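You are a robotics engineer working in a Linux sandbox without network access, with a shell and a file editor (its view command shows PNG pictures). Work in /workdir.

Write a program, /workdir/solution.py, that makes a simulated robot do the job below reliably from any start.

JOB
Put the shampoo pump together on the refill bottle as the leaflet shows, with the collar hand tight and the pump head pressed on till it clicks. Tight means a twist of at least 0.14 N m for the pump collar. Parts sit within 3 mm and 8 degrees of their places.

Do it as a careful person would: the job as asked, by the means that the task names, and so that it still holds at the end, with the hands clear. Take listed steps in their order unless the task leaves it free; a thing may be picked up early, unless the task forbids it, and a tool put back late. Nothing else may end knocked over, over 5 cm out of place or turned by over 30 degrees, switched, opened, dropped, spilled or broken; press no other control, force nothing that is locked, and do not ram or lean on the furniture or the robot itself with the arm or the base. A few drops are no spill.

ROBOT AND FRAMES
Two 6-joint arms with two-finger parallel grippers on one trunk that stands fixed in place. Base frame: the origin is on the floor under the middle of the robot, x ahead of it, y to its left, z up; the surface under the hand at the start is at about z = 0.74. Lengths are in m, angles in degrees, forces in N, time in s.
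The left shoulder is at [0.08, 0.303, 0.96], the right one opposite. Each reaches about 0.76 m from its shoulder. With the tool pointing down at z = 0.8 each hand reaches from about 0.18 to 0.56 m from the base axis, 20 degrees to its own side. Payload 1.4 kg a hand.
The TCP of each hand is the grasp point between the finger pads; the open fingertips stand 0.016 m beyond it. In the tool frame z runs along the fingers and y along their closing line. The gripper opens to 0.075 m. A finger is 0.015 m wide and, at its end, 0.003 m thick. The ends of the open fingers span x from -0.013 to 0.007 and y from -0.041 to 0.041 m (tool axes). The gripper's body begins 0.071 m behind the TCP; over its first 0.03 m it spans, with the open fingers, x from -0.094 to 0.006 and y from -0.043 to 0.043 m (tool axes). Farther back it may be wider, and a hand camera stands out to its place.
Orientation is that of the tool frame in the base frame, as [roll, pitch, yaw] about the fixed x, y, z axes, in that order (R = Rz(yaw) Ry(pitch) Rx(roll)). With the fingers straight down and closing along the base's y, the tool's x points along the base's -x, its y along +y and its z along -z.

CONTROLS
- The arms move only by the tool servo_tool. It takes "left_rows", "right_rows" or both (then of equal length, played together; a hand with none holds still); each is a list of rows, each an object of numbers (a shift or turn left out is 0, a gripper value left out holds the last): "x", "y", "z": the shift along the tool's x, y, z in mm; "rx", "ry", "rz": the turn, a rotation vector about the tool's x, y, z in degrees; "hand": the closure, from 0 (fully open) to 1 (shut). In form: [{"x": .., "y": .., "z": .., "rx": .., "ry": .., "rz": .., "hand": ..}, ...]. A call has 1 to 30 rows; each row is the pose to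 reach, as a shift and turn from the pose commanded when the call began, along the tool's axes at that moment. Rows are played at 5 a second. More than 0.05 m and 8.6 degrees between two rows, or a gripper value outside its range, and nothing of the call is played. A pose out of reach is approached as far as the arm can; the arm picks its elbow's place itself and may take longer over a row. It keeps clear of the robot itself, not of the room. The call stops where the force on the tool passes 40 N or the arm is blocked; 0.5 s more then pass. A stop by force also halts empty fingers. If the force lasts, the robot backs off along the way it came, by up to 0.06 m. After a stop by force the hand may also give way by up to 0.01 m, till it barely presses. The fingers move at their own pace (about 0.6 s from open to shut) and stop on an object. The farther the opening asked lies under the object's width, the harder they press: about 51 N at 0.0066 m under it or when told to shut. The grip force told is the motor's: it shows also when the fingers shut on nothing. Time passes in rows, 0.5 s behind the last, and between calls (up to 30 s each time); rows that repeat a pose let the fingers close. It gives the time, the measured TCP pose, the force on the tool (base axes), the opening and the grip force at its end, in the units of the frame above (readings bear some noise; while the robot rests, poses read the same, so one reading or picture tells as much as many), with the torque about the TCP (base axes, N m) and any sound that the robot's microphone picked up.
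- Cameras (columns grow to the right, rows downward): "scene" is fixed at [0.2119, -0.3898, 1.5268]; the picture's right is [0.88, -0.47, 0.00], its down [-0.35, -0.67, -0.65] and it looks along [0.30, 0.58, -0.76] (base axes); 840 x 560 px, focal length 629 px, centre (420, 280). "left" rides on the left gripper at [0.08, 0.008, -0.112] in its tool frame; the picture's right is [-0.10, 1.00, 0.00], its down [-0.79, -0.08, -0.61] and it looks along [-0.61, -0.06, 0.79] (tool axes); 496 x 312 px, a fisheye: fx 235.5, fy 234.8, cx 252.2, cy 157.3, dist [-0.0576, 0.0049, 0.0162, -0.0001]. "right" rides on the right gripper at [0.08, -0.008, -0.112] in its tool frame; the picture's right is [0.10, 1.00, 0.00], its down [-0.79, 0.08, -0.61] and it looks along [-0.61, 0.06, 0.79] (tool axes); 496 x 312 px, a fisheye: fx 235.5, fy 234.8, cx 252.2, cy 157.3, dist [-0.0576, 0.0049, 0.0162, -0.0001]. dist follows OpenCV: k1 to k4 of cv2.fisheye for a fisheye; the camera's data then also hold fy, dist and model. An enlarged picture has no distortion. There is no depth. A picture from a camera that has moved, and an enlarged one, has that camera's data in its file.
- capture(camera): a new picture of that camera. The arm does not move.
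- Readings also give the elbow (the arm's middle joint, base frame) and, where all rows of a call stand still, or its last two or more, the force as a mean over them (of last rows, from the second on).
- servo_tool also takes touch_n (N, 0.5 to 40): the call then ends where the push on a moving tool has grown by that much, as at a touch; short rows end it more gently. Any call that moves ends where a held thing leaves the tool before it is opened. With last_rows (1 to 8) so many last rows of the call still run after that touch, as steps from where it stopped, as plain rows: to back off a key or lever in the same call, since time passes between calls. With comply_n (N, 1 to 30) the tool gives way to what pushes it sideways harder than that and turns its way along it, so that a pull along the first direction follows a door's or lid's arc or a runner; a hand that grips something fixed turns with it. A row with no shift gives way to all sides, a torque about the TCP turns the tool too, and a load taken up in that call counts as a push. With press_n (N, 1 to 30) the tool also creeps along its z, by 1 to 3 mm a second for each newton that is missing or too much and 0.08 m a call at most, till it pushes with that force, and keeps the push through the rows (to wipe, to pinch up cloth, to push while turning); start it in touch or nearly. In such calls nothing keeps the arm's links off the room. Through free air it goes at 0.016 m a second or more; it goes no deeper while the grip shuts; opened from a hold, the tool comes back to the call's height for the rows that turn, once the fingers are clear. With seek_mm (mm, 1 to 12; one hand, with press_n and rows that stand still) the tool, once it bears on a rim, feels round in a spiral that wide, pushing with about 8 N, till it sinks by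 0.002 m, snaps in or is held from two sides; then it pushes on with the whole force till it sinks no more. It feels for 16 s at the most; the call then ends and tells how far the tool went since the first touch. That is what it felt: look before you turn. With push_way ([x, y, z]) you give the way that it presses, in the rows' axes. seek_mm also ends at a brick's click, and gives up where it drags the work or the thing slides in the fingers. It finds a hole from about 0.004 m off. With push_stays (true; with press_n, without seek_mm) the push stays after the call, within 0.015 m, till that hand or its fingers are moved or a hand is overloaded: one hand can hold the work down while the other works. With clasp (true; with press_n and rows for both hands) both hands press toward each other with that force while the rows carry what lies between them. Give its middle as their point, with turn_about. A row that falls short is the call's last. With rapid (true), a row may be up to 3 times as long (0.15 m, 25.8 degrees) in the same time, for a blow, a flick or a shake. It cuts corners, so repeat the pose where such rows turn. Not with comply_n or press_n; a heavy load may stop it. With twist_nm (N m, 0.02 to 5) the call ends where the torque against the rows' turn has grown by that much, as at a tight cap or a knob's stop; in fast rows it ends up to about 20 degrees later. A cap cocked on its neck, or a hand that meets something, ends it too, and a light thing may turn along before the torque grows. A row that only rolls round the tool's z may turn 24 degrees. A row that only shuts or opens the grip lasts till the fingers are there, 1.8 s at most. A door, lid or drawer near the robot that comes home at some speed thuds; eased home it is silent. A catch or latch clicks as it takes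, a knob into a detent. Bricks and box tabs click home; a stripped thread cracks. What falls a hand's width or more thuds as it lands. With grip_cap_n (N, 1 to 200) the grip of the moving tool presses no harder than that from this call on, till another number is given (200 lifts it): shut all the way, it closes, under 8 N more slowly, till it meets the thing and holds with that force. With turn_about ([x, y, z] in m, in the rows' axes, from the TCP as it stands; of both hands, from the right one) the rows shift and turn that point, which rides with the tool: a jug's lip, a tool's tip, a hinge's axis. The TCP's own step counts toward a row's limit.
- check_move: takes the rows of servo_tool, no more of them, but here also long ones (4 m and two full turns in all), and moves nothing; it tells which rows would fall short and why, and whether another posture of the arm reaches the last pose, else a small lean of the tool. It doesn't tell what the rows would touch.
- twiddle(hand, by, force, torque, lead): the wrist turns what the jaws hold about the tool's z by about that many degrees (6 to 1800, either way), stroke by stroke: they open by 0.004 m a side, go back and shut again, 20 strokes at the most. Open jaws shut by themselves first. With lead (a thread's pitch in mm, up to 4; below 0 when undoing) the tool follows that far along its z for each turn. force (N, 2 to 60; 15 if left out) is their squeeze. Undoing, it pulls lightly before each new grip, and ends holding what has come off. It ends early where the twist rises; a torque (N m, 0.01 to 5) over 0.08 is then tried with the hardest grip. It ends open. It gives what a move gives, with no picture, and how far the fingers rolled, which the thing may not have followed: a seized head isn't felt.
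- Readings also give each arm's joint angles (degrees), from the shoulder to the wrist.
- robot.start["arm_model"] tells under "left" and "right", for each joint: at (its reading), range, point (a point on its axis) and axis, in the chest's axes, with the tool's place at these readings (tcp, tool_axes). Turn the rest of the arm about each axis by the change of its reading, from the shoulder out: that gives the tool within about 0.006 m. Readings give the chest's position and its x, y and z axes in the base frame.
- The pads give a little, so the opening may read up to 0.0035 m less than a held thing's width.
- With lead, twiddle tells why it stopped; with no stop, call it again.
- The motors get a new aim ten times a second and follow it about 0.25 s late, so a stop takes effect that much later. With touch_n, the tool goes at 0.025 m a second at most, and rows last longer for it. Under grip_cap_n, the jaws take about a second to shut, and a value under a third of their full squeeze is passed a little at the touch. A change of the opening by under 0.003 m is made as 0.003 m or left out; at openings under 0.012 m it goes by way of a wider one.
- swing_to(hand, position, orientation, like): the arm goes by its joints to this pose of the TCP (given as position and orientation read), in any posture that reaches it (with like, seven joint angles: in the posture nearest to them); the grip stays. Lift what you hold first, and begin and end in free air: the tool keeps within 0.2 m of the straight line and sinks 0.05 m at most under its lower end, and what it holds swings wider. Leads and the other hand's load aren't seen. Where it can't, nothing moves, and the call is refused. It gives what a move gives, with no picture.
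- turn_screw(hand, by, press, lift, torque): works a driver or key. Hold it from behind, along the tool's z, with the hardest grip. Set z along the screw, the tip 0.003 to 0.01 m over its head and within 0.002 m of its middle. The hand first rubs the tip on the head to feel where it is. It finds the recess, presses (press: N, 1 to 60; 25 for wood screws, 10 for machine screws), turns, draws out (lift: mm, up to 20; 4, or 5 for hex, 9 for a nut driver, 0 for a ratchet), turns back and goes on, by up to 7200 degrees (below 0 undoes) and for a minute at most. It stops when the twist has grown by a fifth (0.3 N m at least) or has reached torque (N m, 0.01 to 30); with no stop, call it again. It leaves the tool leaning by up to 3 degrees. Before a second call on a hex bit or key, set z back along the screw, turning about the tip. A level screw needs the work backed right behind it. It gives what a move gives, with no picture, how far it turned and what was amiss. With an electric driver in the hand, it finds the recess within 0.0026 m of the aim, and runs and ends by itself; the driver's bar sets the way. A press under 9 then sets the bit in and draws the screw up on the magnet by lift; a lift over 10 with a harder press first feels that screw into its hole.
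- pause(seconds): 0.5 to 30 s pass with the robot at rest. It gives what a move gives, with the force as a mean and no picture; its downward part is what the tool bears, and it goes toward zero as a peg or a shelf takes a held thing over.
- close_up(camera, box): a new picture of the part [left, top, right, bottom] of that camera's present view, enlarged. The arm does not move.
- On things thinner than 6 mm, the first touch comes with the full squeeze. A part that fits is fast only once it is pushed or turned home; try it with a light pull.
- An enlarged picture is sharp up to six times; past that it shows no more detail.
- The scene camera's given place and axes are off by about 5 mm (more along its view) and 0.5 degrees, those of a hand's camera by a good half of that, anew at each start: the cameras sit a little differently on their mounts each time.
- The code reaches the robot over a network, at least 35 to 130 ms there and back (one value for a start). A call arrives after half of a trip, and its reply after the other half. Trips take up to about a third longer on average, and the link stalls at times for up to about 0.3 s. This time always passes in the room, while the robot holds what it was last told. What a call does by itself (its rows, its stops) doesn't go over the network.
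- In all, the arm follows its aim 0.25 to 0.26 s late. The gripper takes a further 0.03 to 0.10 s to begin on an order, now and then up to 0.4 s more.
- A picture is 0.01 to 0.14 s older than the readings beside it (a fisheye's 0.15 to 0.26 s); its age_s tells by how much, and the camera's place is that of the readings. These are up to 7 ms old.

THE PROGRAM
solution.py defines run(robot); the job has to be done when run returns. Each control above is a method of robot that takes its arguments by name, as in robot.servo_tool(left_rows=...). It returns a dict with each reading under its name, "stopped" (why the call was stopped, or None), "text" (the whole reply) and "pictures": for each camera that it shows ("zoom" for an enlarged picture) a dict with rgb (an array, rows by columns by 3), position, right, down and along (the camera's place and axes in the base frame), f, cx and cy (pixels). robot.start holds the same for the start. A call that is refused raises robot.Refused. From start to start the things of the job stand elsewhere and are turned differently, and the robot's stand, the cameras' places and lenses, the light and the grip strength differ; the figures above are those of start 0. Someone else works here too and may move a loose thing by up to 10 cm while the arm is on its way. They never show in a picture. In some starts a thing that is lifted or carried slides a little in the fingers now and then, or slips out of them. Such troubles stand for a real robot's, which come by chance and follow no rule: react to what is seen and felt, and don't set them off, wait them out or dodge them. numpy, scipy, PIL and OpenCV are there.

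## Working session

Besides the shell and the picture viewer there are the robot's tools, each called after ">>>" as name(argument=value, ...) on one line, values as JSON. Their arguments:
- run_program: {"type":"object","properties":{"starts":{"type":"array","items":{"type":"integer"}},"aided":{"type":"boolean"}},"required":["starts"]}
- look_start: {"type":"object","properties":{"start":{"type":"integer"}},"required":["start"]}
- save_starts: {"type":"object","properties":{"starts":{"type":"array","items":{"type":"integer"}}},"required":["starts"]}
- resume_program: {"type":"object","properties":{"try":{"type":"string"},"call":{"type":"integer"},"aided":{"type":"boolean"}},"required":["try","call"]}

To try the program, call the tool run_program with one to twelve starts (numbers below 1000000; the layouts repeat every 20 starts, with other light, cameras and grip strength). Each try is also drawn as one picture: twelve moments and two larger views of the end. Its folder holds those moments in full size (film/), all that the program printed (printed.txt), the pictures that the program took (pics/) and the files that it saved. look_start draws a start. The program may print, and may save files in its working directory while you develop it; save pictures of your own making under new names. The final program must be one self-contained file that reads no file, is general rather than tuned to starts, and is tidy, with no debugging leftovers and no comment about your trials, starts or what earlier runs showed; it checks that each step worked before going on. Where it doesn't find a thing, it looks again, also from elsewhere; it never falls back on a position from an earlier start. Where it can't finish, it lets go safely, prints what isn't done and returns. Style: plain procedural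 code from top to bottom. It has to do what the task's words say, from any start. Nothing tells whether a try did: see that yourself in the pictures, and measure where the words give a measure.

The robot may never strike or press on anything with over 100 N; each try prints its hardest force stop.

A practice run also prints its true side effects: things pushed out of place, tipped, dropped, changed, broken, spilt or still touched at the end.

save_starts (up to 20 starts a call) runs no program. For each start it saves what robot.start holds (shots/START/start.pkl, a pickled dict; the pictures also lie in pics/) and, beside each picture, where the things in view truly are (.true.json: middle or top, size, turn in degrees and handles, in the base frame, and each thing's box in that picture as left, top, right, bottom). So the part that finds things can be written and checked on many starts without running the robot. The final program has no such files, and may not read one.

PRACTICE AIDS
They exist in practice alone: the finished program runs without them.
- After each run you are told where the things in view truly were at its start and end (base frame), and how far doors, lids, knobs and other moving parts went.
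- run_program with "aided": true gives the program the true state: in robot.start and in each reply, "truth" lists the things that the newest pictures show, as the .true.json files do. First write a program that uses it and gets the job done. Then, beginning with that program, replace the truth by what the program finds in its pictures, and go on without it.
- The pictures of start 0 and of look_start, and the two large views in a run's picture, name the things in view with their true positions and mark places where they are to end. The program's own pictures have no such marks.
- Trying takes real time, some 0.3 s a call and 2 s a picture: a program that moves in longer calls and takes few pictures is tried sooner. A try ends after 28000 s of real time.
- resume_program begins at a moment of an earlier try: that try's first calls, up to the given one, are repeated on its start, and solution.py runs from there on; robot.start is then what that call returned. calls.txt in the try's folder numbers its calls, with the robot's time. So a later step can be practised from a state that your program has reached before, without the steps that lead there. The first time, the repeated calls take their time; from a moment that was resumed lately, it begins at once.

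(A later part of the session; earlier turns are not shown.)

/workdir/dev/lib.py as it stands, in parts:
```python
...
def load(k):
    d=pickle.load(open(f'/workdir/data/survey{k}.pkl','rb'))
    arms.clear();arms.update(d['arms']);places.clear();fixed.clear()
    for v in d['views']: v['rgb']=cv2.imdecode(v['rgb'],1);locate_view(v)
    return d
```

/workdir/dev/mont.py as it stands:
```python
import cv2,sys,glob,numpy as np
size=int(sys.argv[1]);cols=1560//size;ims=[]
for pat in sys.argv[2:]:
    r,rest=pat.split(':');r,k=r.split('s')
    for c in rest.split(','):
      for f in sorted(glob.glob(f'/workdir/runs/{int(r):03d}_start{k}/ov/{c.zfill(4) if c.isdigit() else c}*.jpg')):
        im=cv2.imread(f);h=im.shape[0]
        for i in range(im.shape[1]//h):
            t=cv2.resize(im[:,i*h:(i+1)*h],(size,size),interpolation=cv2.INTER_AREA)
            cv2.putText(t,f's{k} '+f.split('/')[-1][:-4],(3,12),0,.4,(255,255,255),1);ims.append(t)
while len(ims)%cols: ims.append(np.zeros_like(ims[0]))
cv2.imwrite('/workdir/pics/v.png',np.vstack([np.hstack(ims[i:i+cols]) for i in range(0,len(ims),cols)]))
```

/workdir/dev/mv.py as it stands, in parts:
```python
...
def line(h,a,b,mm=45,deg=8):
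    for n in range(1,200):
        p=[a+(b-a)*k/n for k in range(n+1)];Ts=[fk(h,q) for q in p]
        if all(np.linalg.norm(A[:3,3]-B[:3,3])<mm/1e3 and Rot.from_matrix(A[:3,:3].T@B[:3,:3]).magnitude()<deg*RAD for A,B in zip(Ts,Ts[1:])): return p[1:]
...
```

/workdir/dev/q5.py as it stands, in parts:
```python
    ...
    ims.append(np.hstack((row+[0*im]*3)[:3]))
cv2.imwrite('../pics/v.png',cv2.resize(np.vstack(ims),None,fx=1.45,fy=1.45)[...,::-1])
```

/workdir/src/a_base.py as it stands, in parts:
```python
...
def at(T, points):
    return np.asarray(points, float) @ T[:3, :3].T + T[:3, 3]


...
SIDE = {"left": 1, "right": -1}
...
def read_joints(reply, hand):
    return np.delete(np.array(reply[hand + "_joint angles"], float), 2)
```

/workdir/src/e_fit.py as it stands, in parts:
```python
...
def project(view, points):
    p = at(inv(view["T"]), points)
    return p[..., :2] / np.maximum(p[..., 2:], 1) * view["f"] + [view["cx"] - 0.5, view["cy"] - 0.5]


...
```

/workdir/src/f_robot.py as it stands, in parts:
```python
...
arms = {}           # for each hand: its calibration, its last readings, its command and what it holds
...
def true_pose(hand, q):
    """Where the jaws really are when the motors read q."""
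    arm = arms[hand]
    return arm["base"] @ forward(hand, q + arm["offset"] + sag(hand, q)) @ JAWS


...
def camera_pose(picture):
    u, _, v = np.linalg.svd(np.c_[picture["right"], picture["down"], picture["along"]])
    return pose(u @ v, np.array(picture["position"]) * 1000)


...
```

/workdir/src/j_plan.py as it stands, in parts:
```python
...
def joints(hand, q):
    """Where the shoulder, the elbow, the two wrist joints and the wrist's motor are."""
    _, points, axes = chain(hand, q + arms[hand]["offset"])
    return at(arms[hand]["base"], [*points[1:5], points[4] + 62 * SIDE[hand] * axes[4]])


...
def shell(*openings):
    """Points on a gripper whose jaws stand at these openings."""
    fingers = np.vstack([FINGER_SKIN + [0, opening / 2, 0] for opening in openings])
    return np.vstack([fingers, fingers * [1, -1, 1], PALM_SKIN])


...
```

```bash
cd /workdir && cat dev/lib.py; cat > dev/r1.py <<'E'
from lib import *
d=pickle.load(open(sys.argv[1]+'/dyn.pkl','rb'))
lo,hi=int(sys.argv[2]),int(sys.argv[3])
for c,name,cmd,r in d:
    if lo<=c<=hi:
        print(c,name,r['stopped'])
        for h in SIDE:
            print('   ',h,'cmd',None if cmd[h] is None else np.array(cmd[h]).round(1),'q',read_joints(r,h),'pos',r[h+'_position'],'elbow',r[h+'_elbow'],'F',r[h+'_force'])
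E
cd dev; python3 r1.py ../runs/013_start1 274 287; python3 r1.py ../runs/013_start16 106 113; sed -n 275,286p ../runs/013_start1/calls.txt | cut -c1-400
```

```text
import glob,pickle,sys,os,time
for f in sorted(glob.glob('/workdir/src/*.py')): exec(compile(open(f).read(),f,'exec'))
np.set_printoptions(precision=2,suppress=True,linewidth=200)
VERB='-v' in sys.argv
def fmt(a):
    if isinstance(a,np.ndarray) and a.shape==(4,4): return '<%s z%s>'%(a[:3,3].round(1),a[:3,2].round(2))
    if isinstance(a,(tuple,list)): return '['+' '.join(map(fmt,a))+']'
    if isinstance(a,dict): return '{'+', '.join(f'{k}: {fmt(v)}' for k,v in a.items())+'}'
    return '%.2f'%a if isinstance(a,float) else str(a)
def log(*a):
    if VERB: print(*map(fmt,a))
def sheet(ims,name='/workdir/pics/v.png',cols=4,size=400):
    ims=[cv2.resize(i,(size,size),interpolation=cv2.INTER_AREA) for i in ims]
    while len(ims)%cols: ims.append(np.zeros_like(ims[0]))
    cv2.imwrite(name,np.vstack([np.hstack(ims[i:i+cols]) for i in range(0,len(ims),cols)])[...,::-1])
def dump(*a): pass
def overlay(view,things,cam=None,others=()):
    v=dict(view,T=view['T'] if cam is None else cam);im=cv2.resize(view['rgb'],None,fx=2,fy=2,interpolation=cv2.INTER_CUBIC)
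    for body,T in things:
        p,t,a,free=visible_edges(v,body,T,[*view['hands'],*others,*[(b,U,0) for b,U in things if U is not T]])
        for u,f in zip(project(v,p),free): cv2.circle(im,tuple((u*2+.5).round().astype(int).tolist()),1,(0,255,0) if f else (255,255,0),-1)
    return im
NAMES={'bottle':'refill bottle','seal':'neck seal','barrel':'pump barrel','ball':'valve ball','spring':'pump spring','piston':'piston','collar':'pump collar','head':'pump head','valve board':'valve board','plunger board':'plunger board'}
def load(k):
    d=pickle.load(open(f'/workdir/data/survey{k}.pkl','rb'))
    arms.clear();arms.update(d['arms']);places.clear();fixed.clear()
    for v in d['views']: v['rgb']=cv2.imdecode(v['rgb'],1);locate_view(v)
    return d
274 servo_tool None
    left cmd [  4.7   9.7 104.3  79.6  89.6   0.4] q [  5.    9.3 104.8  79.7  90.    0.3] pos [0.2699, 0.2814, 0.9525] elbow [0.1219, 0.2949, 1.2209] F [-1.2, 0.2, -0.1]
    right cmd [   9.8   -7.7  107.6   79.8   89.4 -105.6] q [   9.5   -7.9  108.2   79.4   88.8 -105.3] pos [0.311, -0.2977, 0.9956] elbow [0.044, -0.3029, 1.221] F [-1.6, -1.4, -0.8]
276 servo_tool None
    left cmd [  4.7   9.7 104.3  79.6  89.6   0.4] q [  5.    9.3 104.8  79.7  90.    0.3] pos [0.2702, 0.2817, 0.9524] elbow [0.1219, 0.2949, 1.2209] F [-1.7, 0.4, 0.2]
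    right cmd [  4.7   9.7 104.3  80.4  90.4   0.4] q [  5.    9.2 104.9  80.3  90.2   0.3] pos [0.2671, -0.282, 0.9537] elbow [0.122, -0.295, 1.221] F [-1.9, 0.0, -0.2]
277 servo_tool None
    left cmd [  8.4  10.2  98.3  43.6 106.1  28.3] q [  8.    9.6  99.   44.1 105.3  27.6] pos [0.4503, 0.2695, 0.9681] elbow [0.124, 0.2909, 1.2199] F [-2.2, 0.4, -0.1]
    right cmd [  4.7   9.7 104.3  80.4  90.4   0.4] q [  5.    9.2 104.9  80.3  90.2   0.3] pos [0.2673, -0.282, 0.9537] elbow [0.122, -0.295, 1.221] F [-2.3, 0.5, -0.2]
279 servo_tool None
    left cmd [-36.1  47.2  83.3  74.6  27.3 103.8] q [-33.7  45.1  83.3  75.1  27.9 103.2] pos [0.4854, 0.383, 0.9329] elbow [0.2322, 0.415, 1.146] F [-1.0, -7.5, 2.4]
    right cmd [  4.7   9.7 104.3  80.4  90.4   0.4] q [  5.    9.2 104.8  80.3  90.2   0.3] pos [0.2676, -0.2821, 0.9538] elbow [0.122, -0.295, 1.221] F [-1.8, 0.5, -1.2]
280 servo_tool None
    left cmd [-36.9  47.8  83.1  75.1  26.  105. ] q [-33.8  45.2  82.9  76.   26.7 104.4] pos [0.4873, 0.3842, 0.9366] elbow [0.2322, 0.415, 1.146] F [-0.5, -6.9, 2.0]
    right cmd [  4.7   9.7 104.3  80.4  90.4   0.4] q [  5.    9.2 104.8  80.3  90.2   0.3] pos [0.2676, -0.2821, 0.9538] elbow [0.122, -0.295, 1.221] F [-2.2, -0.3, -1.1]
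283 swing_to None
    left cmd [-33.8  45.3  82.8  76.2  26.8 104.3] q [-33.5  45.2  82.7  76.5  26.8 104.2] pos [0.4874, 0.3818, 0.9372] elbow [0.2331, 0.4149, 1.1459] F [0.4, 0.2, 0.2]
    right cmd [  4.7   9.7 104.3  80.4  90.4   0.4] q [  5.    9.2 104.8  80.3  90.2   0.3] pos [0.2676, -0.282, 0.9538] elbow [0.122, -0.295, 1.221] F [-1.4, 0.4, 0.2]
284 swing_to None
    left cmd [-33.8  45.3  82.8  76.2  26.8 104.3] q [-33.5  45.3  82.7  76.5  26.8 104.2] pos [0.4874, 0.3817, 0.9371] elbow [0.2331, 0.4149, 1.1459] F [0.0, -0.7, 0.7]
    right cmd [  5.1   9.3 104.8  80.4  90.2   0.3] q [  5.    9.2 104.8  80.3  90.1   0.3] pos [0.2675, -0.2817, 0.9538] elbow [0.122, -0.295, 1.221] F [0.5, 0.3, -1.1]
285 servo_tool stopped in row 7 (left hand): the arm was blocked; the commanded pose is now the measured one
    left cmd [-34.3  49.6  66.7  89.5  27.4 102.6] q [-32.8  48.7  73.2  89.8  26.6 104.1] pos [0.495, 0.3809, 0.9563] elbow [0.2431, 0.4178, 1.1341] F [2.9, 2.8, -0.1]
    right cmd [  5.1   9.3 104.8  80.4  90.2   0.3] q [  5.    9.2 104.8  80.3  90.1   0.3] pos [0.2675, -0.2818, 0.9538] elbow [0.122, -0.295, 1.221] F [0.8, -0.1, -0.1]
286 swing_to None
    left cmd [-32.8  48.6  73.3  89.6  26.6 104.2] q [-32.6  48.5  74.4  88.2  26.6 105.1] pos [0.4948, 0.3792, 0.9519] elbow [0.243, 0.4169, 1.1351] F [3.2, 3.9, -1.1]
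    right cmd [  5.1   9.3 104.8  80.4  90.2   0.3] q [  5.1   9.2 104.8  80.3  90.1   0.3] pos [0.2675, -0.2816, 0.9538] elbow [0.1219, -0.294, 1.2211] F [0.0, -0.1, -0.1]
287 servo_tool None
    left cmd [  5.3   8.3 105.3  79.6  90.4  -0.4] q [  5.5   8.6 105.6  79.2  89.9   0.9] pos [0.2681, 0.2791, 0.9519] elbow [0.1191, 0.2941, 1.2211] F [2.4, -0.2, 0.4]
    right cmd [  5.1   9.3 104.8  80.4  90.2   0.3] q [  5.1   9.2 104.8  80.3  90.1   0.3] pos [0.2675, -0.2816, 0.9538] elbow [0.1219, -0.294, 1.2211] F [0.7, 0.2, 0.0]
106 servo_tool None
    left cmd [34.3 36.6 75.1 64.4 88.1 97.2] q [34.5 37.5 74.7 64.7 88.1 96.8] pos [0.4014, 0.0053, 0.8942] elbow [0.2089, 0.1979, 1.1689] F [3.1, -1.5, 0.5]
    right cmd [ 66.5  75.5  59.8  74.2 156.3 -52.2] q [ 66.4  75.5  59.8  74.2 156.3 -52.3] pos [0.378, 0.0126, 0.8127] elbow [0.17, -0.047, 1.0261] F [-0.3, 0.7, 0.1]
109 servo_tool None
    left cmd [34.2 36.5 75.3 64.2 87.3 97.2] q [34.5 37.4 74.8 64.6 87.7 96.8] pos [0.4011, 0.0048, 0.8949] elbow [0.2089, 0.1981, 1.1698] F [2.4, -2.2, -0.2]
    right cmd [ 66.5  75.5  59.8  74.2 156.3 -52.2] q [ 66.4  75.5  59.8  74.2 156.3 -52.3] pos [0.378, 0.0126, 0.8127] elbow [0.17, -0.047, 1.0261] F [-0.3, -0.1, -0.8]
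110 servo_tool None
    left cmd [34.2 36.5 75.3 64.2 87.3 97.2] q [34.4 37.2 75.2 64.3 87.3 96.9] pos [0.4005, 0.0046, 0.8949] elbow [0.2079, 0.199, 1.1701] F [3.1, -2.6, 0.3]
    right cmd [ 66.5  75.5  59.8  74.2 156.3 -52.2] q [ 66.4  75.5  59.8  74.2 156.3 -52.3] pos [0.378, 0.0126, 0.8127] elbow [0.17, -0.047, 1.0261] F [0.4, 0.1, -0.6]
275 445.5 s close_up
276 451.4 s servo_tool
277 454.4 s servo_tool
278 454.6 s close_up
279 461.5 s servo_tool
280 462.6 s servo_tool
281 462.7 s close_up
282 463.9 s swing_to
283 464.8 s swing_to
284 466.7 s servo_tool
285 467.6 s swing_to
286 474.3 s servo_tool
```

```bash
cd /workdir && ls runs/013_start1 runs/013_start1/film | head -50; ls shots/1 shots/1/pics; python3 - <<'E'
import cv2,numpy as np,glob
ims=[cv2.resize(cv2.imread(glob.glob(f'/workdir/shots/{k}/pics/*scene.png')[0]),(390,260),interpolation=cv2.INTER_AREA) for k in range(20)]
for k,i in enumerate(ims): cv2.putText(i,str(k),(5,20),0,.7,(0,0,255),2)
cv2.imwrite('/workdir/pics/v.png',np.vstack([np.hstack(ims[i:i+4]) for i in range(0,20,4)]))
E
```

```text
runs/013_start1:
calls.txt
dyn.pkl
film
film.png
left_tips.pkl
log.txt
ov
pics
printed.txt
right_tips.pkl
solution.py
state_reach.pkl
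state_survey.pkl

runs/013_start1/film:
00_0s.png
01_22s.png
02_47s.png
03_106s.png
04_138s.png
05_176s.png
06_236s.png
07_296s.png
08_373s.png
09_461s.png
10_583s.png
11_715s.png
shots/1:
pics
start.pkl

shots/1/pics:
000_left.json
000_left.png
000_left.true.json
000_right.json
000_right.png
000_right.true.json
000_scene.json
000_scene.png
000_scene.true.json
```

View /workdir/pics/v.png

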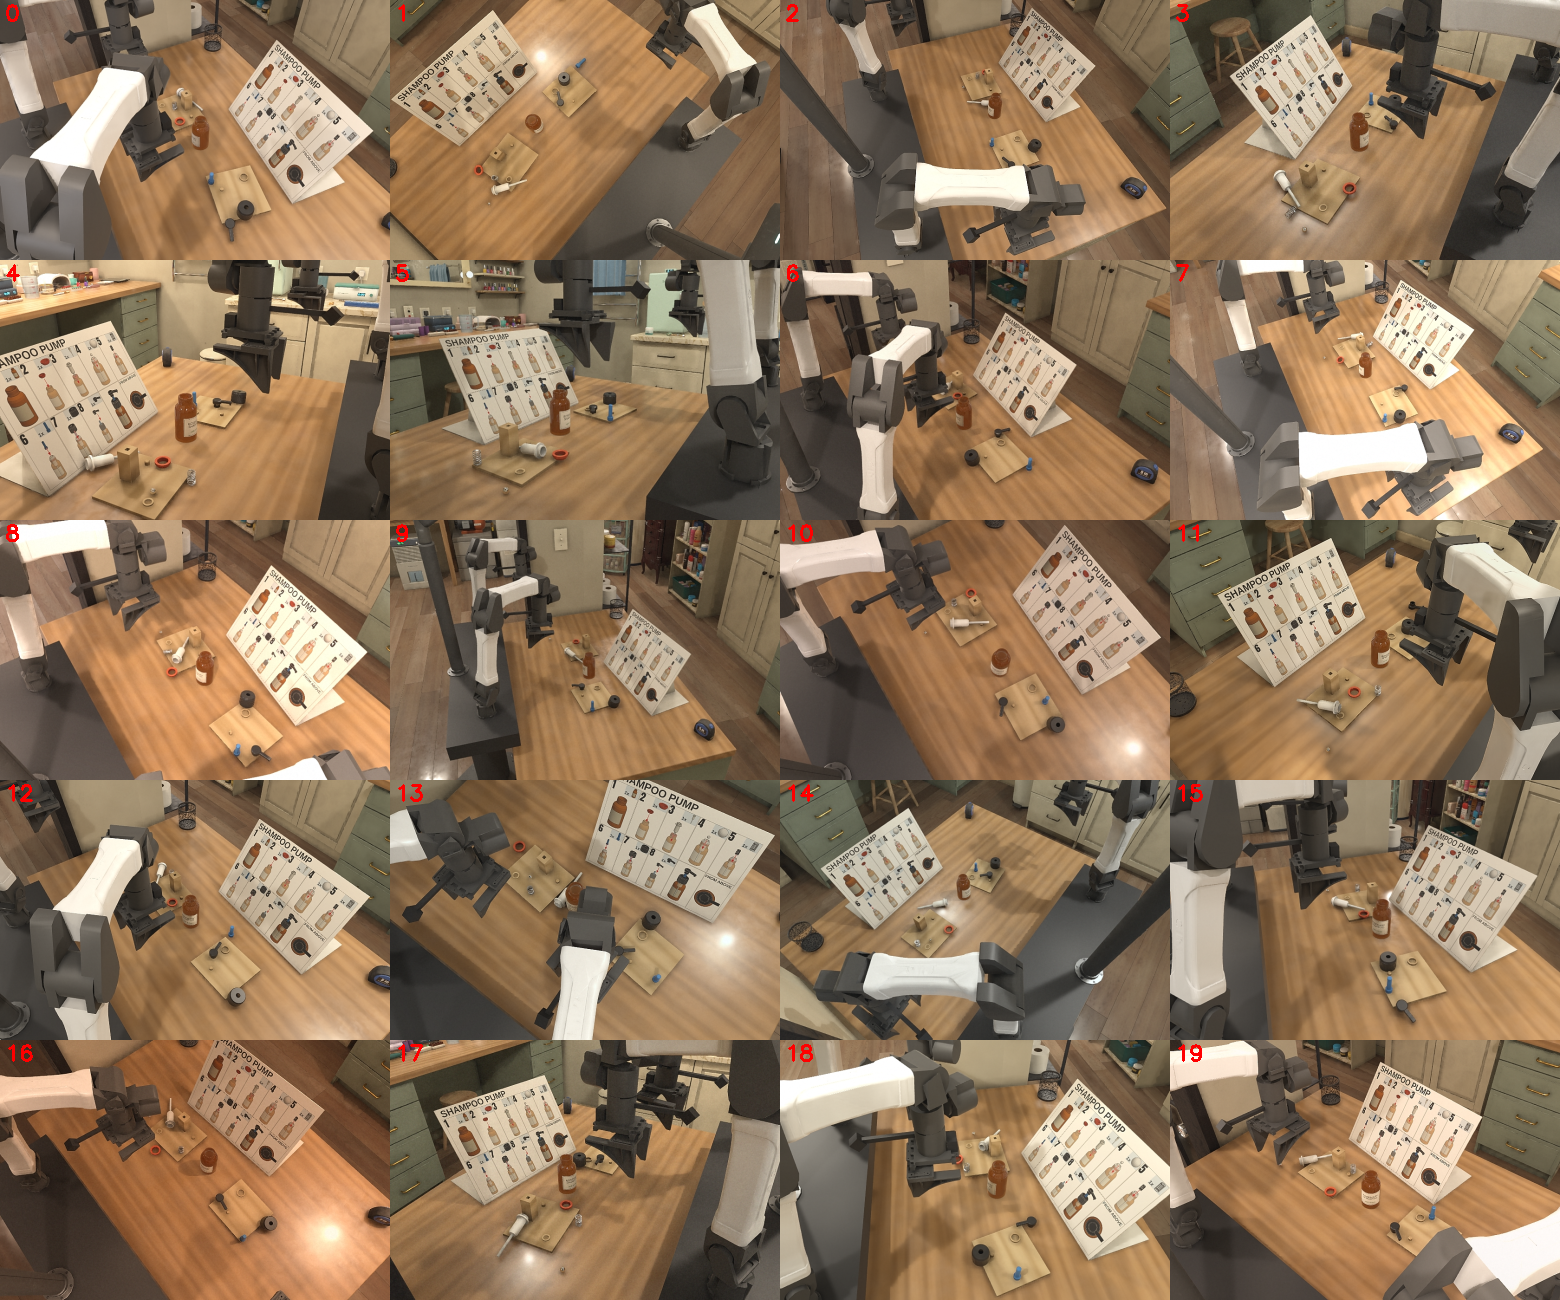

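```bash
cd /workdir && python3 - <<'E'
import json,glob,cv2,numpy as np
for k in range(20):
    j=json.load(open(f'shots/{k}/pics/000_scene.json'));print(k,j['position'],j['along'])
t=json.load(open('shots/9/pics/000_scene.true.json'));print(str(t)[:2500])
ims=[cv2.imread(f'runs/013_start1/film/{f}') for f in ('09_461s.png','10_583s.png')]
print(ims[0].shape)
cv2.imwrite('pics/v.png',np.hstack(ims))
E
```

```text
0 [0.2119, -0.3898, 1.5268] [0.3045, 0.5756, -0.7589]
1 [0.2293, 0.0653, 1.8669] [0.1309, -0.1531, -0.9795]
2 [0.1846, -0.5065, 1.6793] [0.1921, 0.5248, -0.8293]
3 [0.1465, 0.7685, 1.4521] [0.3498, -0.6469, -0.6776]
4 [0.1558, 0.7776, 1.2404] [0.3919, -0.8264, -0.4043]
5 [0.0488, 0.7827, 1.107] [0.5034, -0.8189, -0.2757]
6 [0.0101, -0.7649, 1.671] [0.4289, 0.6443, -0.6332]
7 [0.1626, -0.475, 1.6189] [0.2733, 0.5227, -0.8075]
8 [0.1171, -0.4223, 1.6452] [0.3581, 0.5447, -0.7584]
9 [0.1564, -1.3377, 1.7868] [0.2127, 0.8063, -0.5519]
10 [0.2339, -0.2347, 1.7696] [0.2192, 0.3362, -0.9159]
11 [0.1216, 0.5443, 1.4899] [0.4478, -0.538, -0.7141]
12 [0.1558, -0.4619, 1.5762] [0.3842, 0.514, -0.7669]
13 [0.2359, -0.2231, 1.7246] [0.274, 0.1979, -0.9411]
14 [0.0524, 0.4595, 1.672] [0.3341, -0.4334, -0.837]
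15 [0.221, -0.6536, 1.3494] [0.2684, 0.7758, -0.571]
16 [0.2298, -0.259, 1.7679] [0.2379, 0.2873, -0.9278]
17 [0.1446, 0.6999, 1.3407] [0.3804, -0.7299, -0.5679]
18 [0.3611, -0.5727, 1.4992] [0.1163, 0.6656, -0.7372]
19 [-0.0614, -0.3671, 1.5934] [0.5469, 0.4476, -0.7075]
{'time_s': 0.0, 'things': [{'name': 'refill bottle', 'centre': [0.527, -0.042, 0.801], 'size': [0.058, 0.058, 0.122], 'yaw': -100.0, 'tilt': 0, 'foot_top_z': [0.74, 0.862], 'box': [415, 285, 442, 343]}, {'name': 'neck seal', 'centre': [0.537, 0.243, 0.753], 'size': [0.037, 0.037, 0.011], 'yaw': -133.0, 'tilt': 0, 'foot_top_z': [0.748, 0.759], 'box': [393, 257, 408, 268]}, {'name': 'pump barrel', 'centre': [0.495, 0.106, 0.759], 'size': [0.037, 0.035, 0.131], 'yaw': -152.0, 'tilt': 83, 'foot_top_z': [0.733, 0.784], 'box': [375, 275, 415, 308]}, {'name': 'piston', 'centre': [0.473, -0.282, 0.773], 'size': [0.018, 0.018, 0.05], 'yaw': -152.0, 'tilt': 0, 'foot_top_z': [0.748, 0.798], 'box': [431, 389, 441, 413]}, {'name': 'pump collar', 'centre': [0.571, -0.272, 0.764], 'size': [0.046, 0.046, 0.036], 'yaw': 81.0, 'tilt': 17, 'foot_top_z': [0.737, 0.79], 'box': [469, 377, 496, 406]}, {'name': 'pump head', 'centre': [0.452, -0.131, 0.76], 'size': [0.06, 0.028, 0.024], 'yaw': 158.0, 'tilt': 0, 'foot_top_z': [0.748, 0.772], 'box': [391, 351, 420, 367]}, {'name': 'plunger board', 'centre': [0.501, -0.199, 0.748], 'size': [0.16, 0.15, 0.016], 'yaw': -82.0, 'tilt': 0, 'foot_top_z': [0.74, 0.756], 'box': [389, 348, 476, 418]}]}
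(400, 640, 3)
```

View /workdir/pics/v.png

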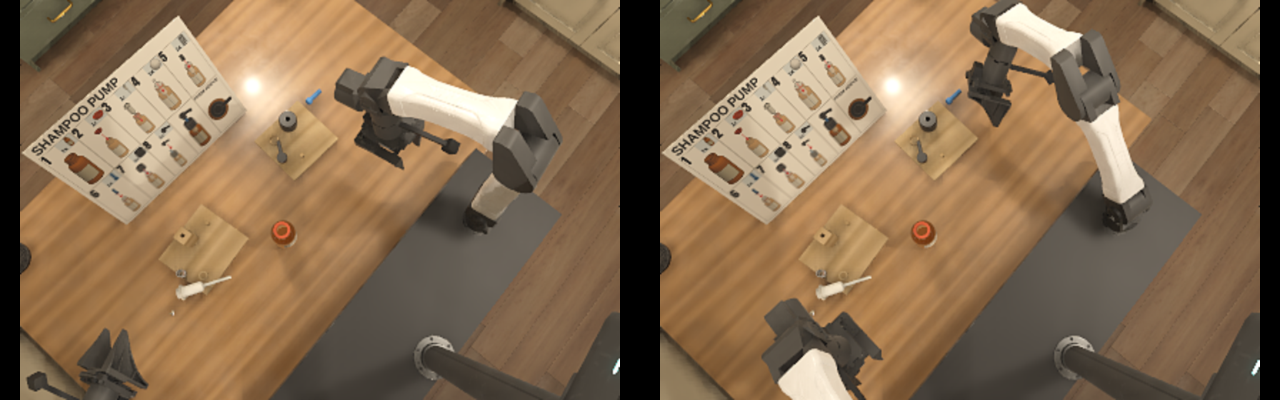

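```bash
cd /workdir/dev && cat > r2.py <<'E'
from lib import *
import json
arms['left']={'base':np.eye(4),'offset':np.zeros(6)}
for q in ([-33.7,45.1,83.3,75.1,27.9,103.2],[-32.8,48.7,73.2,89.8,26.6,104.1]):
    q=np.array(q);print(joints('left',q));print(at(true_pose('left',q),shell(75)).max(0))
ims=[]
for k in (0,1,2,7,8,9,12,14,15,18,19,11):
    j=json.load(open(f'../shots/{k}/pics/000_scene.json'));im=cv2.imread(f'../shots/{k}/pics/000_scene.png')
    T=camera_pose(j);v=dict(T=T,f=j['f'],cx=j['cx'],cy=j['cy'])
    # rectify to table plane
    g=np.mgrid[1000:0:-2.5,900:-700:-2.5];P=np.c_[g.reshape(2,-1).T,np.full(g[0].size,740)]
    u=project(v,P).reshape(*g.shape[1:],2).astype(np.float32)
    r=cv2.remap(im,u,None,cv2.INTER_LINEAR)
    for y in range(-600,900,100): cv2.line(r,(int((900-y)/2.5),0),(int((900-y)/2.5),400),(255,255,0) if y in(600,0) else (120,120,120),1)
    for x in range(0,1000,200): cv2.line(r,(0,int((1000-x)/2.5)),(640,int((1000-x)/2.5)),(120,120,120),1)
    cv2.putText(r,str(k),(5,20),0,.7,(0,0,255),2);ims.append(cv2.resize(r,(520,325)))
cv2.imwrite('../pics/v.png',np.vstack([np.hstack(ims[i:i+3]) for i in range(0,12,3)]))
E
python3 r2.py
```

```text
[[  76.64  311.1   960.  ]
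 [ 232.22  414.85 1146.35]
 [ 423.01  542.09 1041.16]
 [ 398.46  525.72  973.3 ]
 [ 445.76  557.27  948.58]]
[ 534.5   543.85 1070.4 ]
[[  76.81  310.83  960.  ]
 [ 243.52  418.27 1134.24]
 [ 445.06  548.15 1055.69]
 [ 412.37  527.09  992.73]
 [ 456.71  555.66  960.15]]
[ 557.05  543.18 1080.88]
```

View /workdir/pics/v.png

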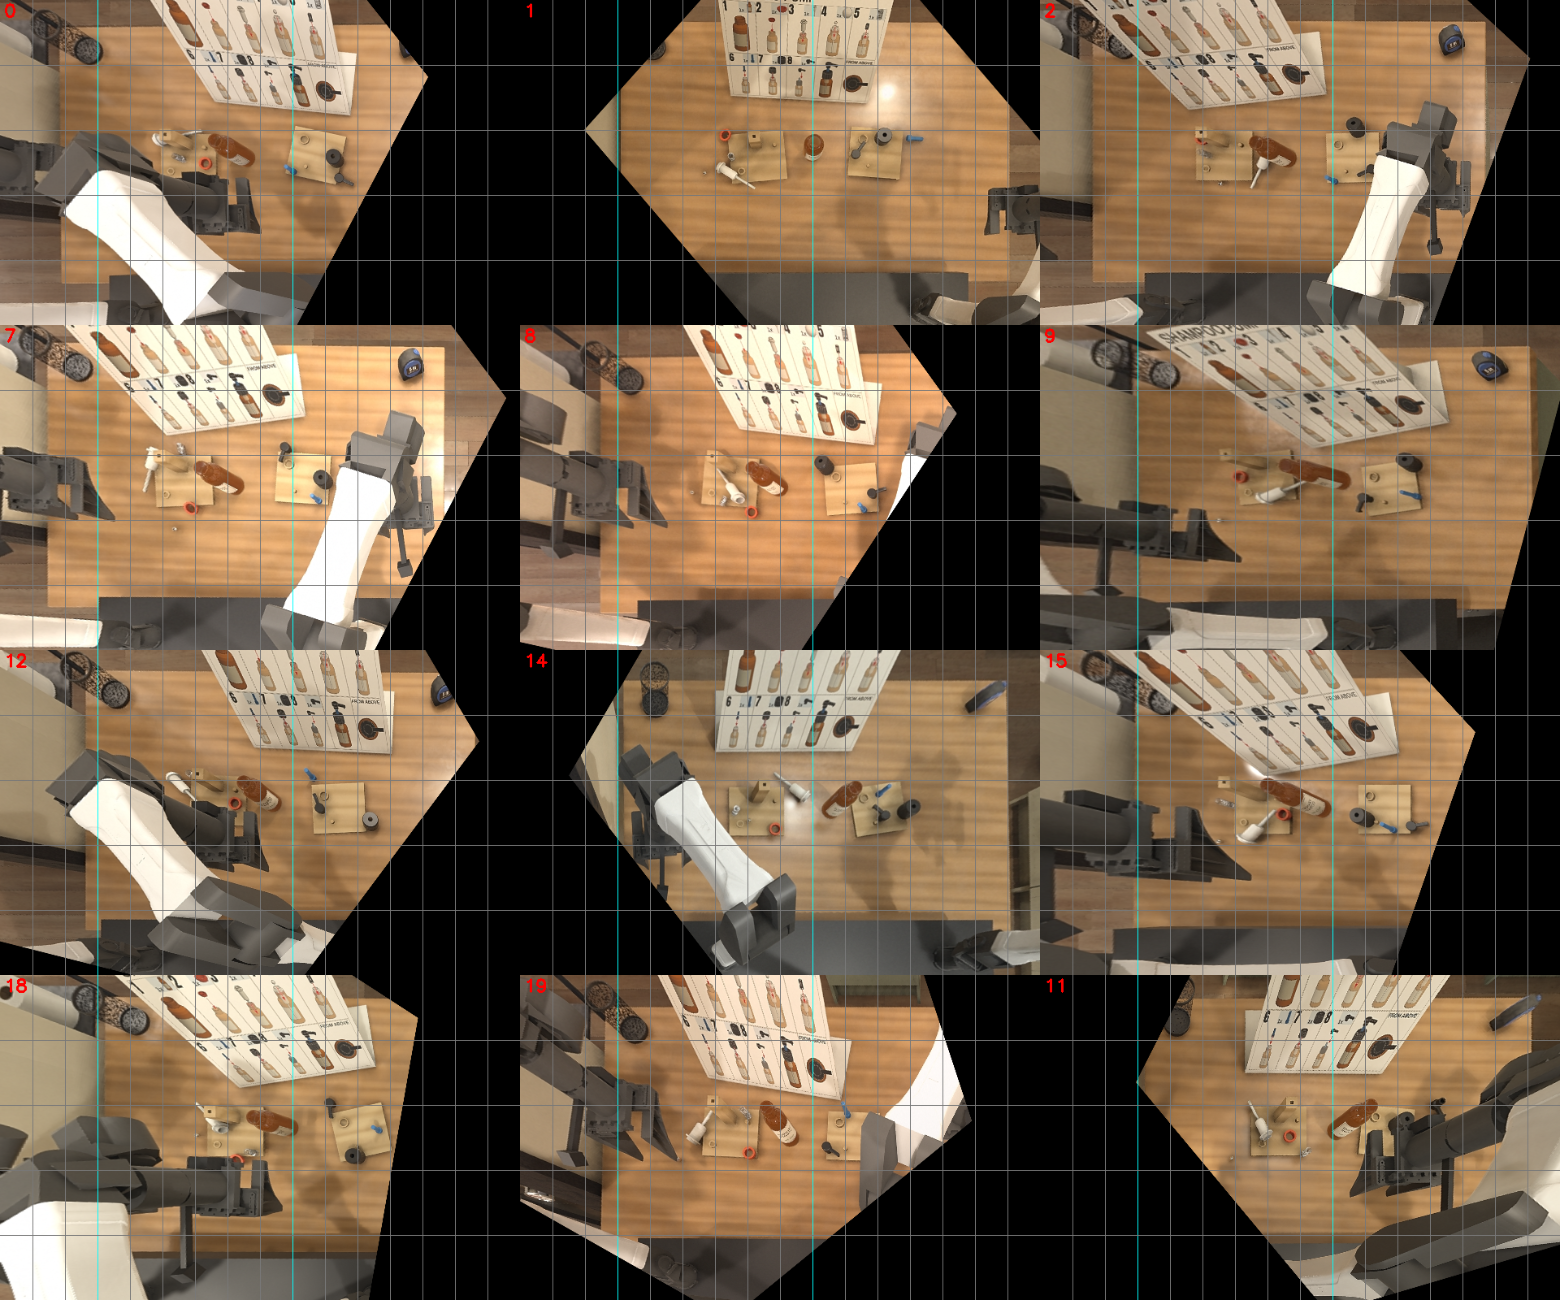

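```bash
cd /workdir && grep -h -E "spring" runs/013_start3/log.txt | grep -v candidate | cut -c1-220 | head -70; ls runs/013_start3/ov | grep spring | grep jpg | tr '\n' ' '; ls runs/013_start11/ov | grep spring | grep jpg | tr '\n' ' '; ls runs/013_start13/ov | grep spring | grep jpg | tr '\n' ' '
```

```text
82 54s found spring <[551.6 480.  746.5] z[ 0.2  -0.94 -0.27] y13> 0.52
82 54s level [ 5.32 -0.2  -0.23] {bottle: -0.36, collar: 0.38, piston: -0.59, seal: -0.16, barrel: -2.32, head: 0.01, spring: -6.06, ball: 0.67}
82 54s survey errors {valve board: [ 1.4  0.2 -0. ], plunger board: [ 0.75 -1.08 -0.  ], bottle: [ 0.14  0.19 -0.18], collar: [-1.19 -0.26  0.44], piston: [-0.97  0.34 -0.49], seal: [0.5  0.75 0.45], barrel: [ 0.13  0.06
265 412s found spring <[558.4 481.9 745.2] z[-0.03 -1.    0.01] y-4> 0.52
265 412s    TRUTH spring [542. 472. 749.] tilt 90 yaw -1.00 z [-4. 21.] age 0 err [ 3.03  1.18 -3.67] tilt 89.44 
266 418s grasp spring 3.68 [left, <[-8.7  2.3 27.4] z[ 0.91 -0.24 -0.34] y-15>, 17.80, 24.80]
269 424s refit spring 0.49 [-1.52  1.44  0.25  0.3   0.03  0.58]
271 427s refit spring 0.54 [-0.66 -1.84 -0.18  0.54 -0.02  1.23]
278 444s measure spring {spring: 0.64, barrel: 0.87} held [-0.15 -0.75  2.07 -5.83  2.65 -0.15] base [-2.68 -0.11  0.11 -0.05  0.1  -0.  ]
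283 450s measure spring {spring: 0.61, barrel: 0.84} held [-0.42 -0.88 -3.1   2.23 -1.23  1.31] base [ 1.06  1.04  0.73 -0.01  0.04 -0.  ]
287 457s measure spring {spring: 0.61, barrel: 0.87} held [ 0.12 -0.16  0.18 -0.46 -0.03 -0.08] base [-0.01  0.38  0.13 -0.01  0.03  0.  ]
290 460s measure spring {spring: 0.56, barrel: 0.87} held [0.19 0.42 0.69 0.01 0.1  0.03] base [ 0.72 -0.16 -0.26 -0.    0.07 -0.  ]
290 460s    TRUTH spring [371.   8. 894.] tilt 176 yaw 6.00 z [138. 170.] age 0 
293 466s measure spring {spring: 0.61, barrel: 0.87} held [ 0.25  1.26  2.67 -1.54  1.43  0.2 ] base [-0.8  -0.53 -0.58  0.01  0.09 -0.  ]
296 468s measure spring {spring: 0.56, barrel: 0.89} held [ 0.17 -1.29 -3.11  2.24 -2.16 -2.76] base [-0.82 -1.12  1.23  0.01  0.01 -0.  ]
299 474s measure spring {spring: 0.55, barrel: 0.77} held [ 0.52  1.08  1.94 -0.83  0.37  0.02] base [-0.11 -1.45 -1.15 -0.    0.04  0.  ]
303 482s measure spring {spring: 0.61, barrel: 0.88} held [-0.95 -0.96 -2.62  1.73 -0.17  1.46] base [ 0.55  2.03  0.04 -0.03  0.04  0.  ]
306 486s measure spring {spring: 0.58, barrel: 0.91} held [-0.07 -0.25 -0.04 -0.52  0.15 -0.03] base [ 0.64  0.68  0.15 -0.01  0.04  0.  ]
309 494s measure spring {spring: 0.58, barrel: 0.88} held [ 0.2   0.26  0.76 -0.72  0.13 -0.06] base [ 0.38 -1.1  -0.06  0.03  0.11  0.  ]
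309 494s    TRUTH spring [373.   8. 894.] tilt 177 yaw 6.00 z [138. 170.] age 0 
312 500s measure spring {spring: 0.58, barrel: 0.90} held [-0.08  0.13 -0.19  0.62  0.1   0.1 ] base [-0.22  0.3   0.67 -0.02  0.1   0.  ]
319 514s measure spring {spring: 0.59, barrel: 0.90} held [ 0.1  -0.04  0.1  -0.27 -0.12 -0.07] base [-0.62 -0.19  0.16  0.    0.03 -0.  ]
322 517s measure spring {spring: 0.52, barrel: 0.87} held [ 0.77  0.64  0.96  0.07 -1.17 -0.29] base [-0.03 -1.74 -0.05  0.07  0.14  0.  ]
322 517s    TRUTH spring [373.   6. 894.] tilt 175 yaw 7.00 z [138. 170.] age 0 
325 523s measure spring {spring: 0.61, barrel: 0.75} held [ -0.67  -4.1    4.83 -15.96   3.41  -2.51] base [ 0.38  0.97 -0.7  -0.07  0.12  0.  ]
332 536s measure spring {spring: 0.55, barrel: 0.86} held [-0.39 -0.05 -0.61  0.01  0.64  0.36] base [ 0.79  1.26  0.3  -0.02  0.04 -0.  ]
336 544s measure spring {spring: 0.55, barrel: 0.88} held [-0.4   0.1   0.    0.33  0.94  0.56] base [ 0.06  0.64 -0.02 -0.01  0.03 -0.  ]
339 552s measure spring {spring: 0.50, barrel: 0.89} held [-0.27  0.11  0.45 -0.18  0.87  0.4 ] base [ 0.15 -0.83  0.04  0.02  0.11 -0.  ]
339 552s    TRUTH spring [374.   7. 894.] tilt 159 yaw 6.00 z [136. 172.] age 0 
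342 559s measure spring {spring: 0.53, barrel: 0.85} held [-0.93 -2.11  0.36 -4.62  2.01  0.2 ] base [-0.61 -0.01  0.14 -0.02  0.1   0.  ]
349 573s measure spring {spring: 0.45, barrel: 0.88} held [ 0.69  1.94 -0.35  4.02 -1.4   0.09] base [-0.38 -0.15  0.5  -0.    0.03 -0.  ]
353 580s measure spring {spring: 0.48, barrel: 0.86} held [ 0.07  0.23  0.22  0.54 -0.19  0.02] base [-0.36 -0.28 -0.01 -0.    0.03  0.  ]
356 587s measure spring {spring: 0.42, barrel: 0.88} held [ 0.02  0.01  0.14  0.05 -0.09 -0.03] base [ 0.67  0.14 -0.07  0.01  0.11 -0.  ]
356 587s    TRUTH spring [373.   6. 894.] tilt 158 yaw 6.00 z [135. 172.] age 0 
357 593s PROBLEM the spring does not go in
374 629s measure spring {spring: 0.66, barrel: 0.89} held [ 0.48  0.08 -0.1   0.13 -0.88 -0.5 ] base [-0.18 -3.96  1.28  0.04  0.17 -0.  ]
377 631s measure spring {spring: 0.71, barrel: 0.87} held [ 0.09  0.08 -0.14  0.34 -0.22 -0.07] base [-0.51 -0.25  0.25 -0.01  0.06 -0.  ]
380 634s measure spring {spring: 0.54, barrel: 0.80} held [-0.01  0.02  0.8  -0.45  0.2   0.04] base [ 1.6   2.18 -0.39 -0.01  0.12 -0.  ]
380 634s    TRUTH spring [371.   5. 892.] tilt 159 yaw 6.00 z [134. 170.] age 0 
383 640s measure spring {spring: 0.67, barrel: 0.83} held [ 0.43 -0.25  0.41 -0.63 -0.88 -0.57] base [-0.41  0.45  0.51  0.03  0.17  0.  ]
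387 644s measure spring {spring: 0.66, barrel: 0.86} held [-0.11  0.04 -0.37  0.37  0.09  0.12] base [-0.78 -0.18  0.22  0.    0.05  0.  ]
390 647s measure spring {spring: 0.55, barrel: 0.85} held [ 0.    0.3   0.88 -0.05  0.41  0.21] base [-0.53  0.06 -0.16  0.01  0.09  0.  ]
390 647s    TRUTH spring [372.   6. 892.] tilt 158 yaw 5.00 z [134. 171.] age 0 
393 653s measure spring {spring: 0.65, barrel: 0.82} held [ 0.1  -0.2  -0.09 -0.4  -0.26 -0.21] base [-0.68  0.18  0.51  0.01  0.17  0.  ]
398 658s measure spring {spring: 0.62, barrel: 0.82} held [-0.08  0.07 -0.13  0.28  0.1   0.12] base [-0.04 -0.07  0.01 -0.01  0.06 -0.  ]
401 661s measure spring {spring: 0.54, barrel: 0.86} held [-0.06  0.09  0.55 -0.24  0.41  0.17] base [ 0.54 -0.61 -0.24  0.04  0.16  0.  ]
401 661s    TRUTH spring [372.   7. 893.] tilt 157 yaw 5.00 z [135. 172.] age 0 
404 667s measure spring {spring: 0.60, barrel: 0.80} held [-0.71 -1.98  0.39 -4.39  1.49 -0.  ] base [-1.17 -0.18 -0.08  0.02  0.15  0.  ]
407 669s measure spring {spring: 0.63, barrel: 0.84} held [ 0.76  1.73 -0.28  3.39 -1.46 -0.21] base [-1.06 -1.29  0.73  0.04  0.04 -0.  ]
413 677s measure spring {spring: 0.68, barrel: 0.83} held [ 0.01  0.25 -0.22  1.17 -0.26  0.07] base [ 0.97  0.98 -0.05 -0.02  0.07 -0.  ]
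416 680s measure spring {spring: 0.53, barrel: 0.86} held [ 0.06  0.2   0.66 -0.12  0.06  0.04] base [ 0.49  1.16 -0.58  0.02  0.13  0.  ]
416 680s    TRUTH spring [372.   6. 893.] tilt 157 yaw 5.00 z [134. 171.] age 0 
419 686s measure spring {spring: 0.58, barrel: 0.85} held [-0.06 -0.14 -0.2  -0.13 -0.02 -0.03] base [-0.73 -0.16  0.48  0.03  0.18 -0.  ]
423 690s measure spring {spring: 0.65, barrel: 0.86} held [ 0.02 -0.01 -0.24  0.12 -0.06 -0.03] base [-0.33 -0.75  0.15  0.01  0.06  0.  ]
426 693s measure spring {spring: 0.55, barrel: 0.86} held [0.04 0.23 0.51 0.04 0.21 0.12] base [-0.44 -0.58 -0.12  0.06  0.17 -0.  ]
426 693s    TRUTH spring [372.   7. 893.] tilt 156 yaw 6.00 z [135. 172.] age 0 
427 699s PROBLEM the spring does not go in
444 734s measure spring {spring: 0.59, barrel: 0.92} held [ 2.57  9.52 -0.69 26.84 -9.51  3.47] base [-0.1  -3.85  2.06 -0.01  0.16  0.  ]
448 743s measure spring {spring: 0.56, barrel: 0.86} held [-1.79 -5.32 -1.4  -8.16  2.68  0.66] base [ 0.54  2.03 -0.11 -0.02  0.04 -0.  ]
452 751s measure spring {spring: 0.59, barrel: 0.88} held [-0.11  2.34  0.25  4.96 -0.41 -0.34] base [ 0.05  0.84  0.64 -0.01  0.04 -0.  ]
455 757s measure spring {spring: 0.55, barrel: 0.91} held [ 1.34  1.87  1.97  1.   -1.23 -0.23] base [ 0.56 -0.61 -1.43  0.01  0.06 -0.  ]
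458 764s measure spring {spring: 0.52, barrel: 0.88} held [ 0.72  2.47  1.22  3.65 -1.3  -1.94] base [-1.07 -0.59  1.54  0.01  0.03  0.  ]
464 776s measure spring {spring: 0.49, barrel: 0.84} held [-0.2  -0.06 -0.19  0.65  0.34  0.05] base [ 0.69  0.58 -0.32 -0.01  0.05  0.  ]
467 784s measure spring {spring: 0.45, barrel: 0.80} held [-0.72 -3.09 -0.35 -6.44  2.02 -0.34] base [ 1.53 -0.67 -1.16  0.05  0.16  0.  ]
467 784s    TRUTH spring [373.   4. 894.] tilt 175 yaw 4.00 z [138. 169.] age 0 
470 790s measure spring {spring: 0.60, barrel: 0.88} held [-0.58 -2.23  0.91 -6.85  2.02 -0.29] base [-1.38  0.09 -0.64 -0.    0.11 -0.  ]
477 800s measure spring {spring: 0.49, barrel: 0.89} held [ 0.88  1.77 -0.4   4.78 -2.27 -0.16] base [-0.83 -0.63  1.31  0.01  0.02  0.  ]
482 810s measure spring {spring: 0.48, barrel: 0.87} held [ 0.12  0.32  0.16  0.87 -0.21  0.02] base [-0.03  0.44 -0.13 -0.    0.03  0.  ]
485 817s measure spring {spring: 0.62, barrel: 0.81} held [ 0.96  1.05 -5.06 -1.87 -0.5   0.92] base [ 1.74 -1.35  0.76  0.03  0.1  -0.  ]
485 817s    TRUTH spring [371.   6. 884.] tilt 176 yaw 4.00 z [128. 159.] age 0 
0265_find_spring.jpg 0269_fit_spring.jpg 0271_fit_spring.jpg 0278_fit_spring_barrel.jpg 0283_fit_spring_barrel.jpg 0287_fit_spring_barrel.jpg 0290_fit_spring_barrel.jpg 0293_fit_spring_barrel.jpg 0296_fit_spring_barrel.jpg 0299_fit_spring_barrel.jpg 0303_fit_spring_barrel.jpg 0306_fit_spring_barrel.jpg 0309_fit_spring_barrel.jpg 0312_fit_spring_barrel.jpg 0319_fit_spring_barrel.jpg 0322_fit_spring_barrel.jpg 0325_fit_spring_barrel.jpg 0332_fit_spring_barrel.jpg 0336_fit_spring_barrel.jpg 0339_fit_spring_barrel.jpg 0342_fit_spring_barrel.jpg 0349_fit_spring_barrel.jpg 0353_fit_spring_barrel.jpg 0356_fit_spring_barrel.jpg 0374_fit_spring_barrel.jpg 0377_fit_spring_barrel.jpg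 0380_fit_spring_barrel.jpg 0383_fit_spring_barrel.jpg 0387_fit_spring_barrel.jpg 0390_fit_spring_barrel.jpg 0393_fit_spring_barrel.jpg 0398_fit_spring_barrel.jpg 0401_fit_spring_barrel.jpg 0404_fit_spring_barrel.jpg 0407_fit_spring_barrel.jpg 0413_fit_spring_barrel.jpg 0416_fit_spring_barrel.jpg 0419_fit_spring_barrel.jpg 0423_fit_spring_barrel.jpg 0426_fit_spring_barrel.jpg 0444_fit_spring_barrel.jpg 0448_fit_spring_barrel.jpg 0452_fit_spring_barrel.jpg 0455_fit_spring_barrel.jpg 0458_fit_spring_barrel.jpg 0464_fit_spring_barrel.jpg 0467_fit_spring_barrel.jpg 0470_fit_spring_barrel.jpg 0477_fit_spring_barrel.jpg 0482_fit_spring_barrel.jpg 0485_fit_spring_barrel.jpg 0490_fit_spring_barrel.jpg 0181_fit_spring.jpg 0183_fit_spring.jpg 0190_fit_spring_barrel.jpg 0197_fit_spring_barrel.jpg 0200_fit_spring_barrel.jpg 0203_fit_spring_barrel.jpg 0206_fit_spring_barrel.jpg 0211_fit_spring_barrel.jpg 0214_fit_spring_barrel.jpg 0217_fit_spring_barrel.jpg 0221_fit_spring_barrel.jpg 0225_fit_spring_barrel.jpg 0228_fit_spring_barrel.jpg 0231_fit_spring_barrel.jpg 0234_fit_spring_barrel.jpg 0240_fit_spring_barrel.jpg 0243_fit_spring_barrel.jpg 0246_fit_spring_barrel.jpg 0251_fit_spring_barrel.jpg 0258_fit_spring_barrel.jpg 0261_fit_spring_barrel.jpg 0279_fit_spring_barrel.jpg 0282_fit_spring_barrel.jpg 0285_fit_spring_barrel.jpg 0291_fit_spring_barrel.jpg 0298_fit_spring_barrel.jpg 0301_fit_spring_barrel.jpg 0305_fit_spring_barrel.jpg 0311_fit_spring_barrel.jpg 0314_fit_spring_barrel.jpg 0317_fit_spring_barrel.jpg 0321_fit_spring_barrel.jpg 0324_fit_spring_barrel.jpg 0329_fit_spring_barrel.jpg 0187_fit_spring.jpg 0189_fit_spring.jpg 0196_fit_spring_barrel.jpg 0202_fit_spring_barrel.jpg 0206_fit_spring_barrel.jpg 0213_fit_spring_barrel.jpg 0216_fit_spring_barrel.jpg 0219_fit_spring_barrel.jpg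 0223_fit_spring_barrel.jpg 0228_fit_spring_barrel.jpg 0231_fit_spring_barrel.jpg 0234_fit_spring_barrel.jpg 0237_fit_spring_barrel.jpg 0240_fit_spring_barrel.jpg 0244_fit_spring_barrel.jpg 0251_fit_spring_barrel.jpg 0254_fit_spring_barrel.jpg 0257_fit_spring_barrel.jpg 0264_fit_spring_barrel.jpg 0269_fit_spring_barrel.jpg 0272_fit_spring_barrel.jpg 0275_fit_spring_barrel.jpg 0282_fit_spring_barrel.jpg 0287_fit_spring_barrel.jpg 0290_fit_spring_barrel.jpg 0308_fit_spring_barrel.jpg 0314_fit_spring_barrel.jpg 0317_fit_spring_barrel.jpg 0320_fit_spring_barrel.jpg 0326_fit_spring_barrel.jpg 0329_fit_spring_barrel.jpg 0332_fit_spring_barrel.jpg 0335_fit_spring_barrel.jpg 0338_fit_spring_barrel.jpg 0341_fit_spring_barrel.jpg 0344_fit_spring_barrel.jpg 0351_fit_spring_barrel.jpg 0354_fit_spring_barrel.jpg 0357_fit_spring_barrel.jpg 0364_fit_spring_barrel.jpg 0367_fit_spring_barrel.jpg 0370_fit_spring_barrel.jpg 0377_fit_spring_barrel.jpg 0380_fit_spring_barrel.jpg 0398_fit_spring_barrel.jpg 0404_fit_spring_barrel.jpg 0411_fit_spring_barrel.jpg 0418_fit_spring_barrel.jpg 0421_fit_spring_barrel.jpg 0424_fit_spring_barrel.jpg 0427_fit_spring_barrel.jpg 0432_fit_spring_barrel.jpg 0437_fit_spring_barrel.jpg 0440_fit_spring_barrel.jpg 0443_fit_spring_barrel.jpg 0446_fit_spring_barrel.jpg 0453_fit_spring_barrel.jpg 0460_fit_spring_barrel.jpg 0465_fit_spring_barrel.jpg 0468_fit_spring_barrel.jpg 0471_fit_spring_barrel.jpg 0474_fit_spring_barrel.jpg 0480_fit_spring_barrel.jpg 0483_fit_spring_barrel.jpg 0486_fit_spring_barrel.jpg 0490_fit_spring_barrel.jpg 0497_fit_spring_barrel.jpg 0504_fit_spring_barrel.jpg 0507_fit_spring_barrel.jpg 0525_fit_spring_barrel.jpg 0531_fit_spring_barrel.jpg 0534_fit_spring_barrel.jpg 0537_fit_spring_barrel.jpg 0540_fit_spring_barrel.jpg 0543_fit_spring_barrel.jpg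 0548_fit_spring_barrel.jpg 
```

```bash
cd /workdir && python3 dev/mont.py 390 "013s3:0287,0290" "013s11:0200,0203" "013s13:0213,0216" "013s8:0207,0210"
```

```text
(no output)
```

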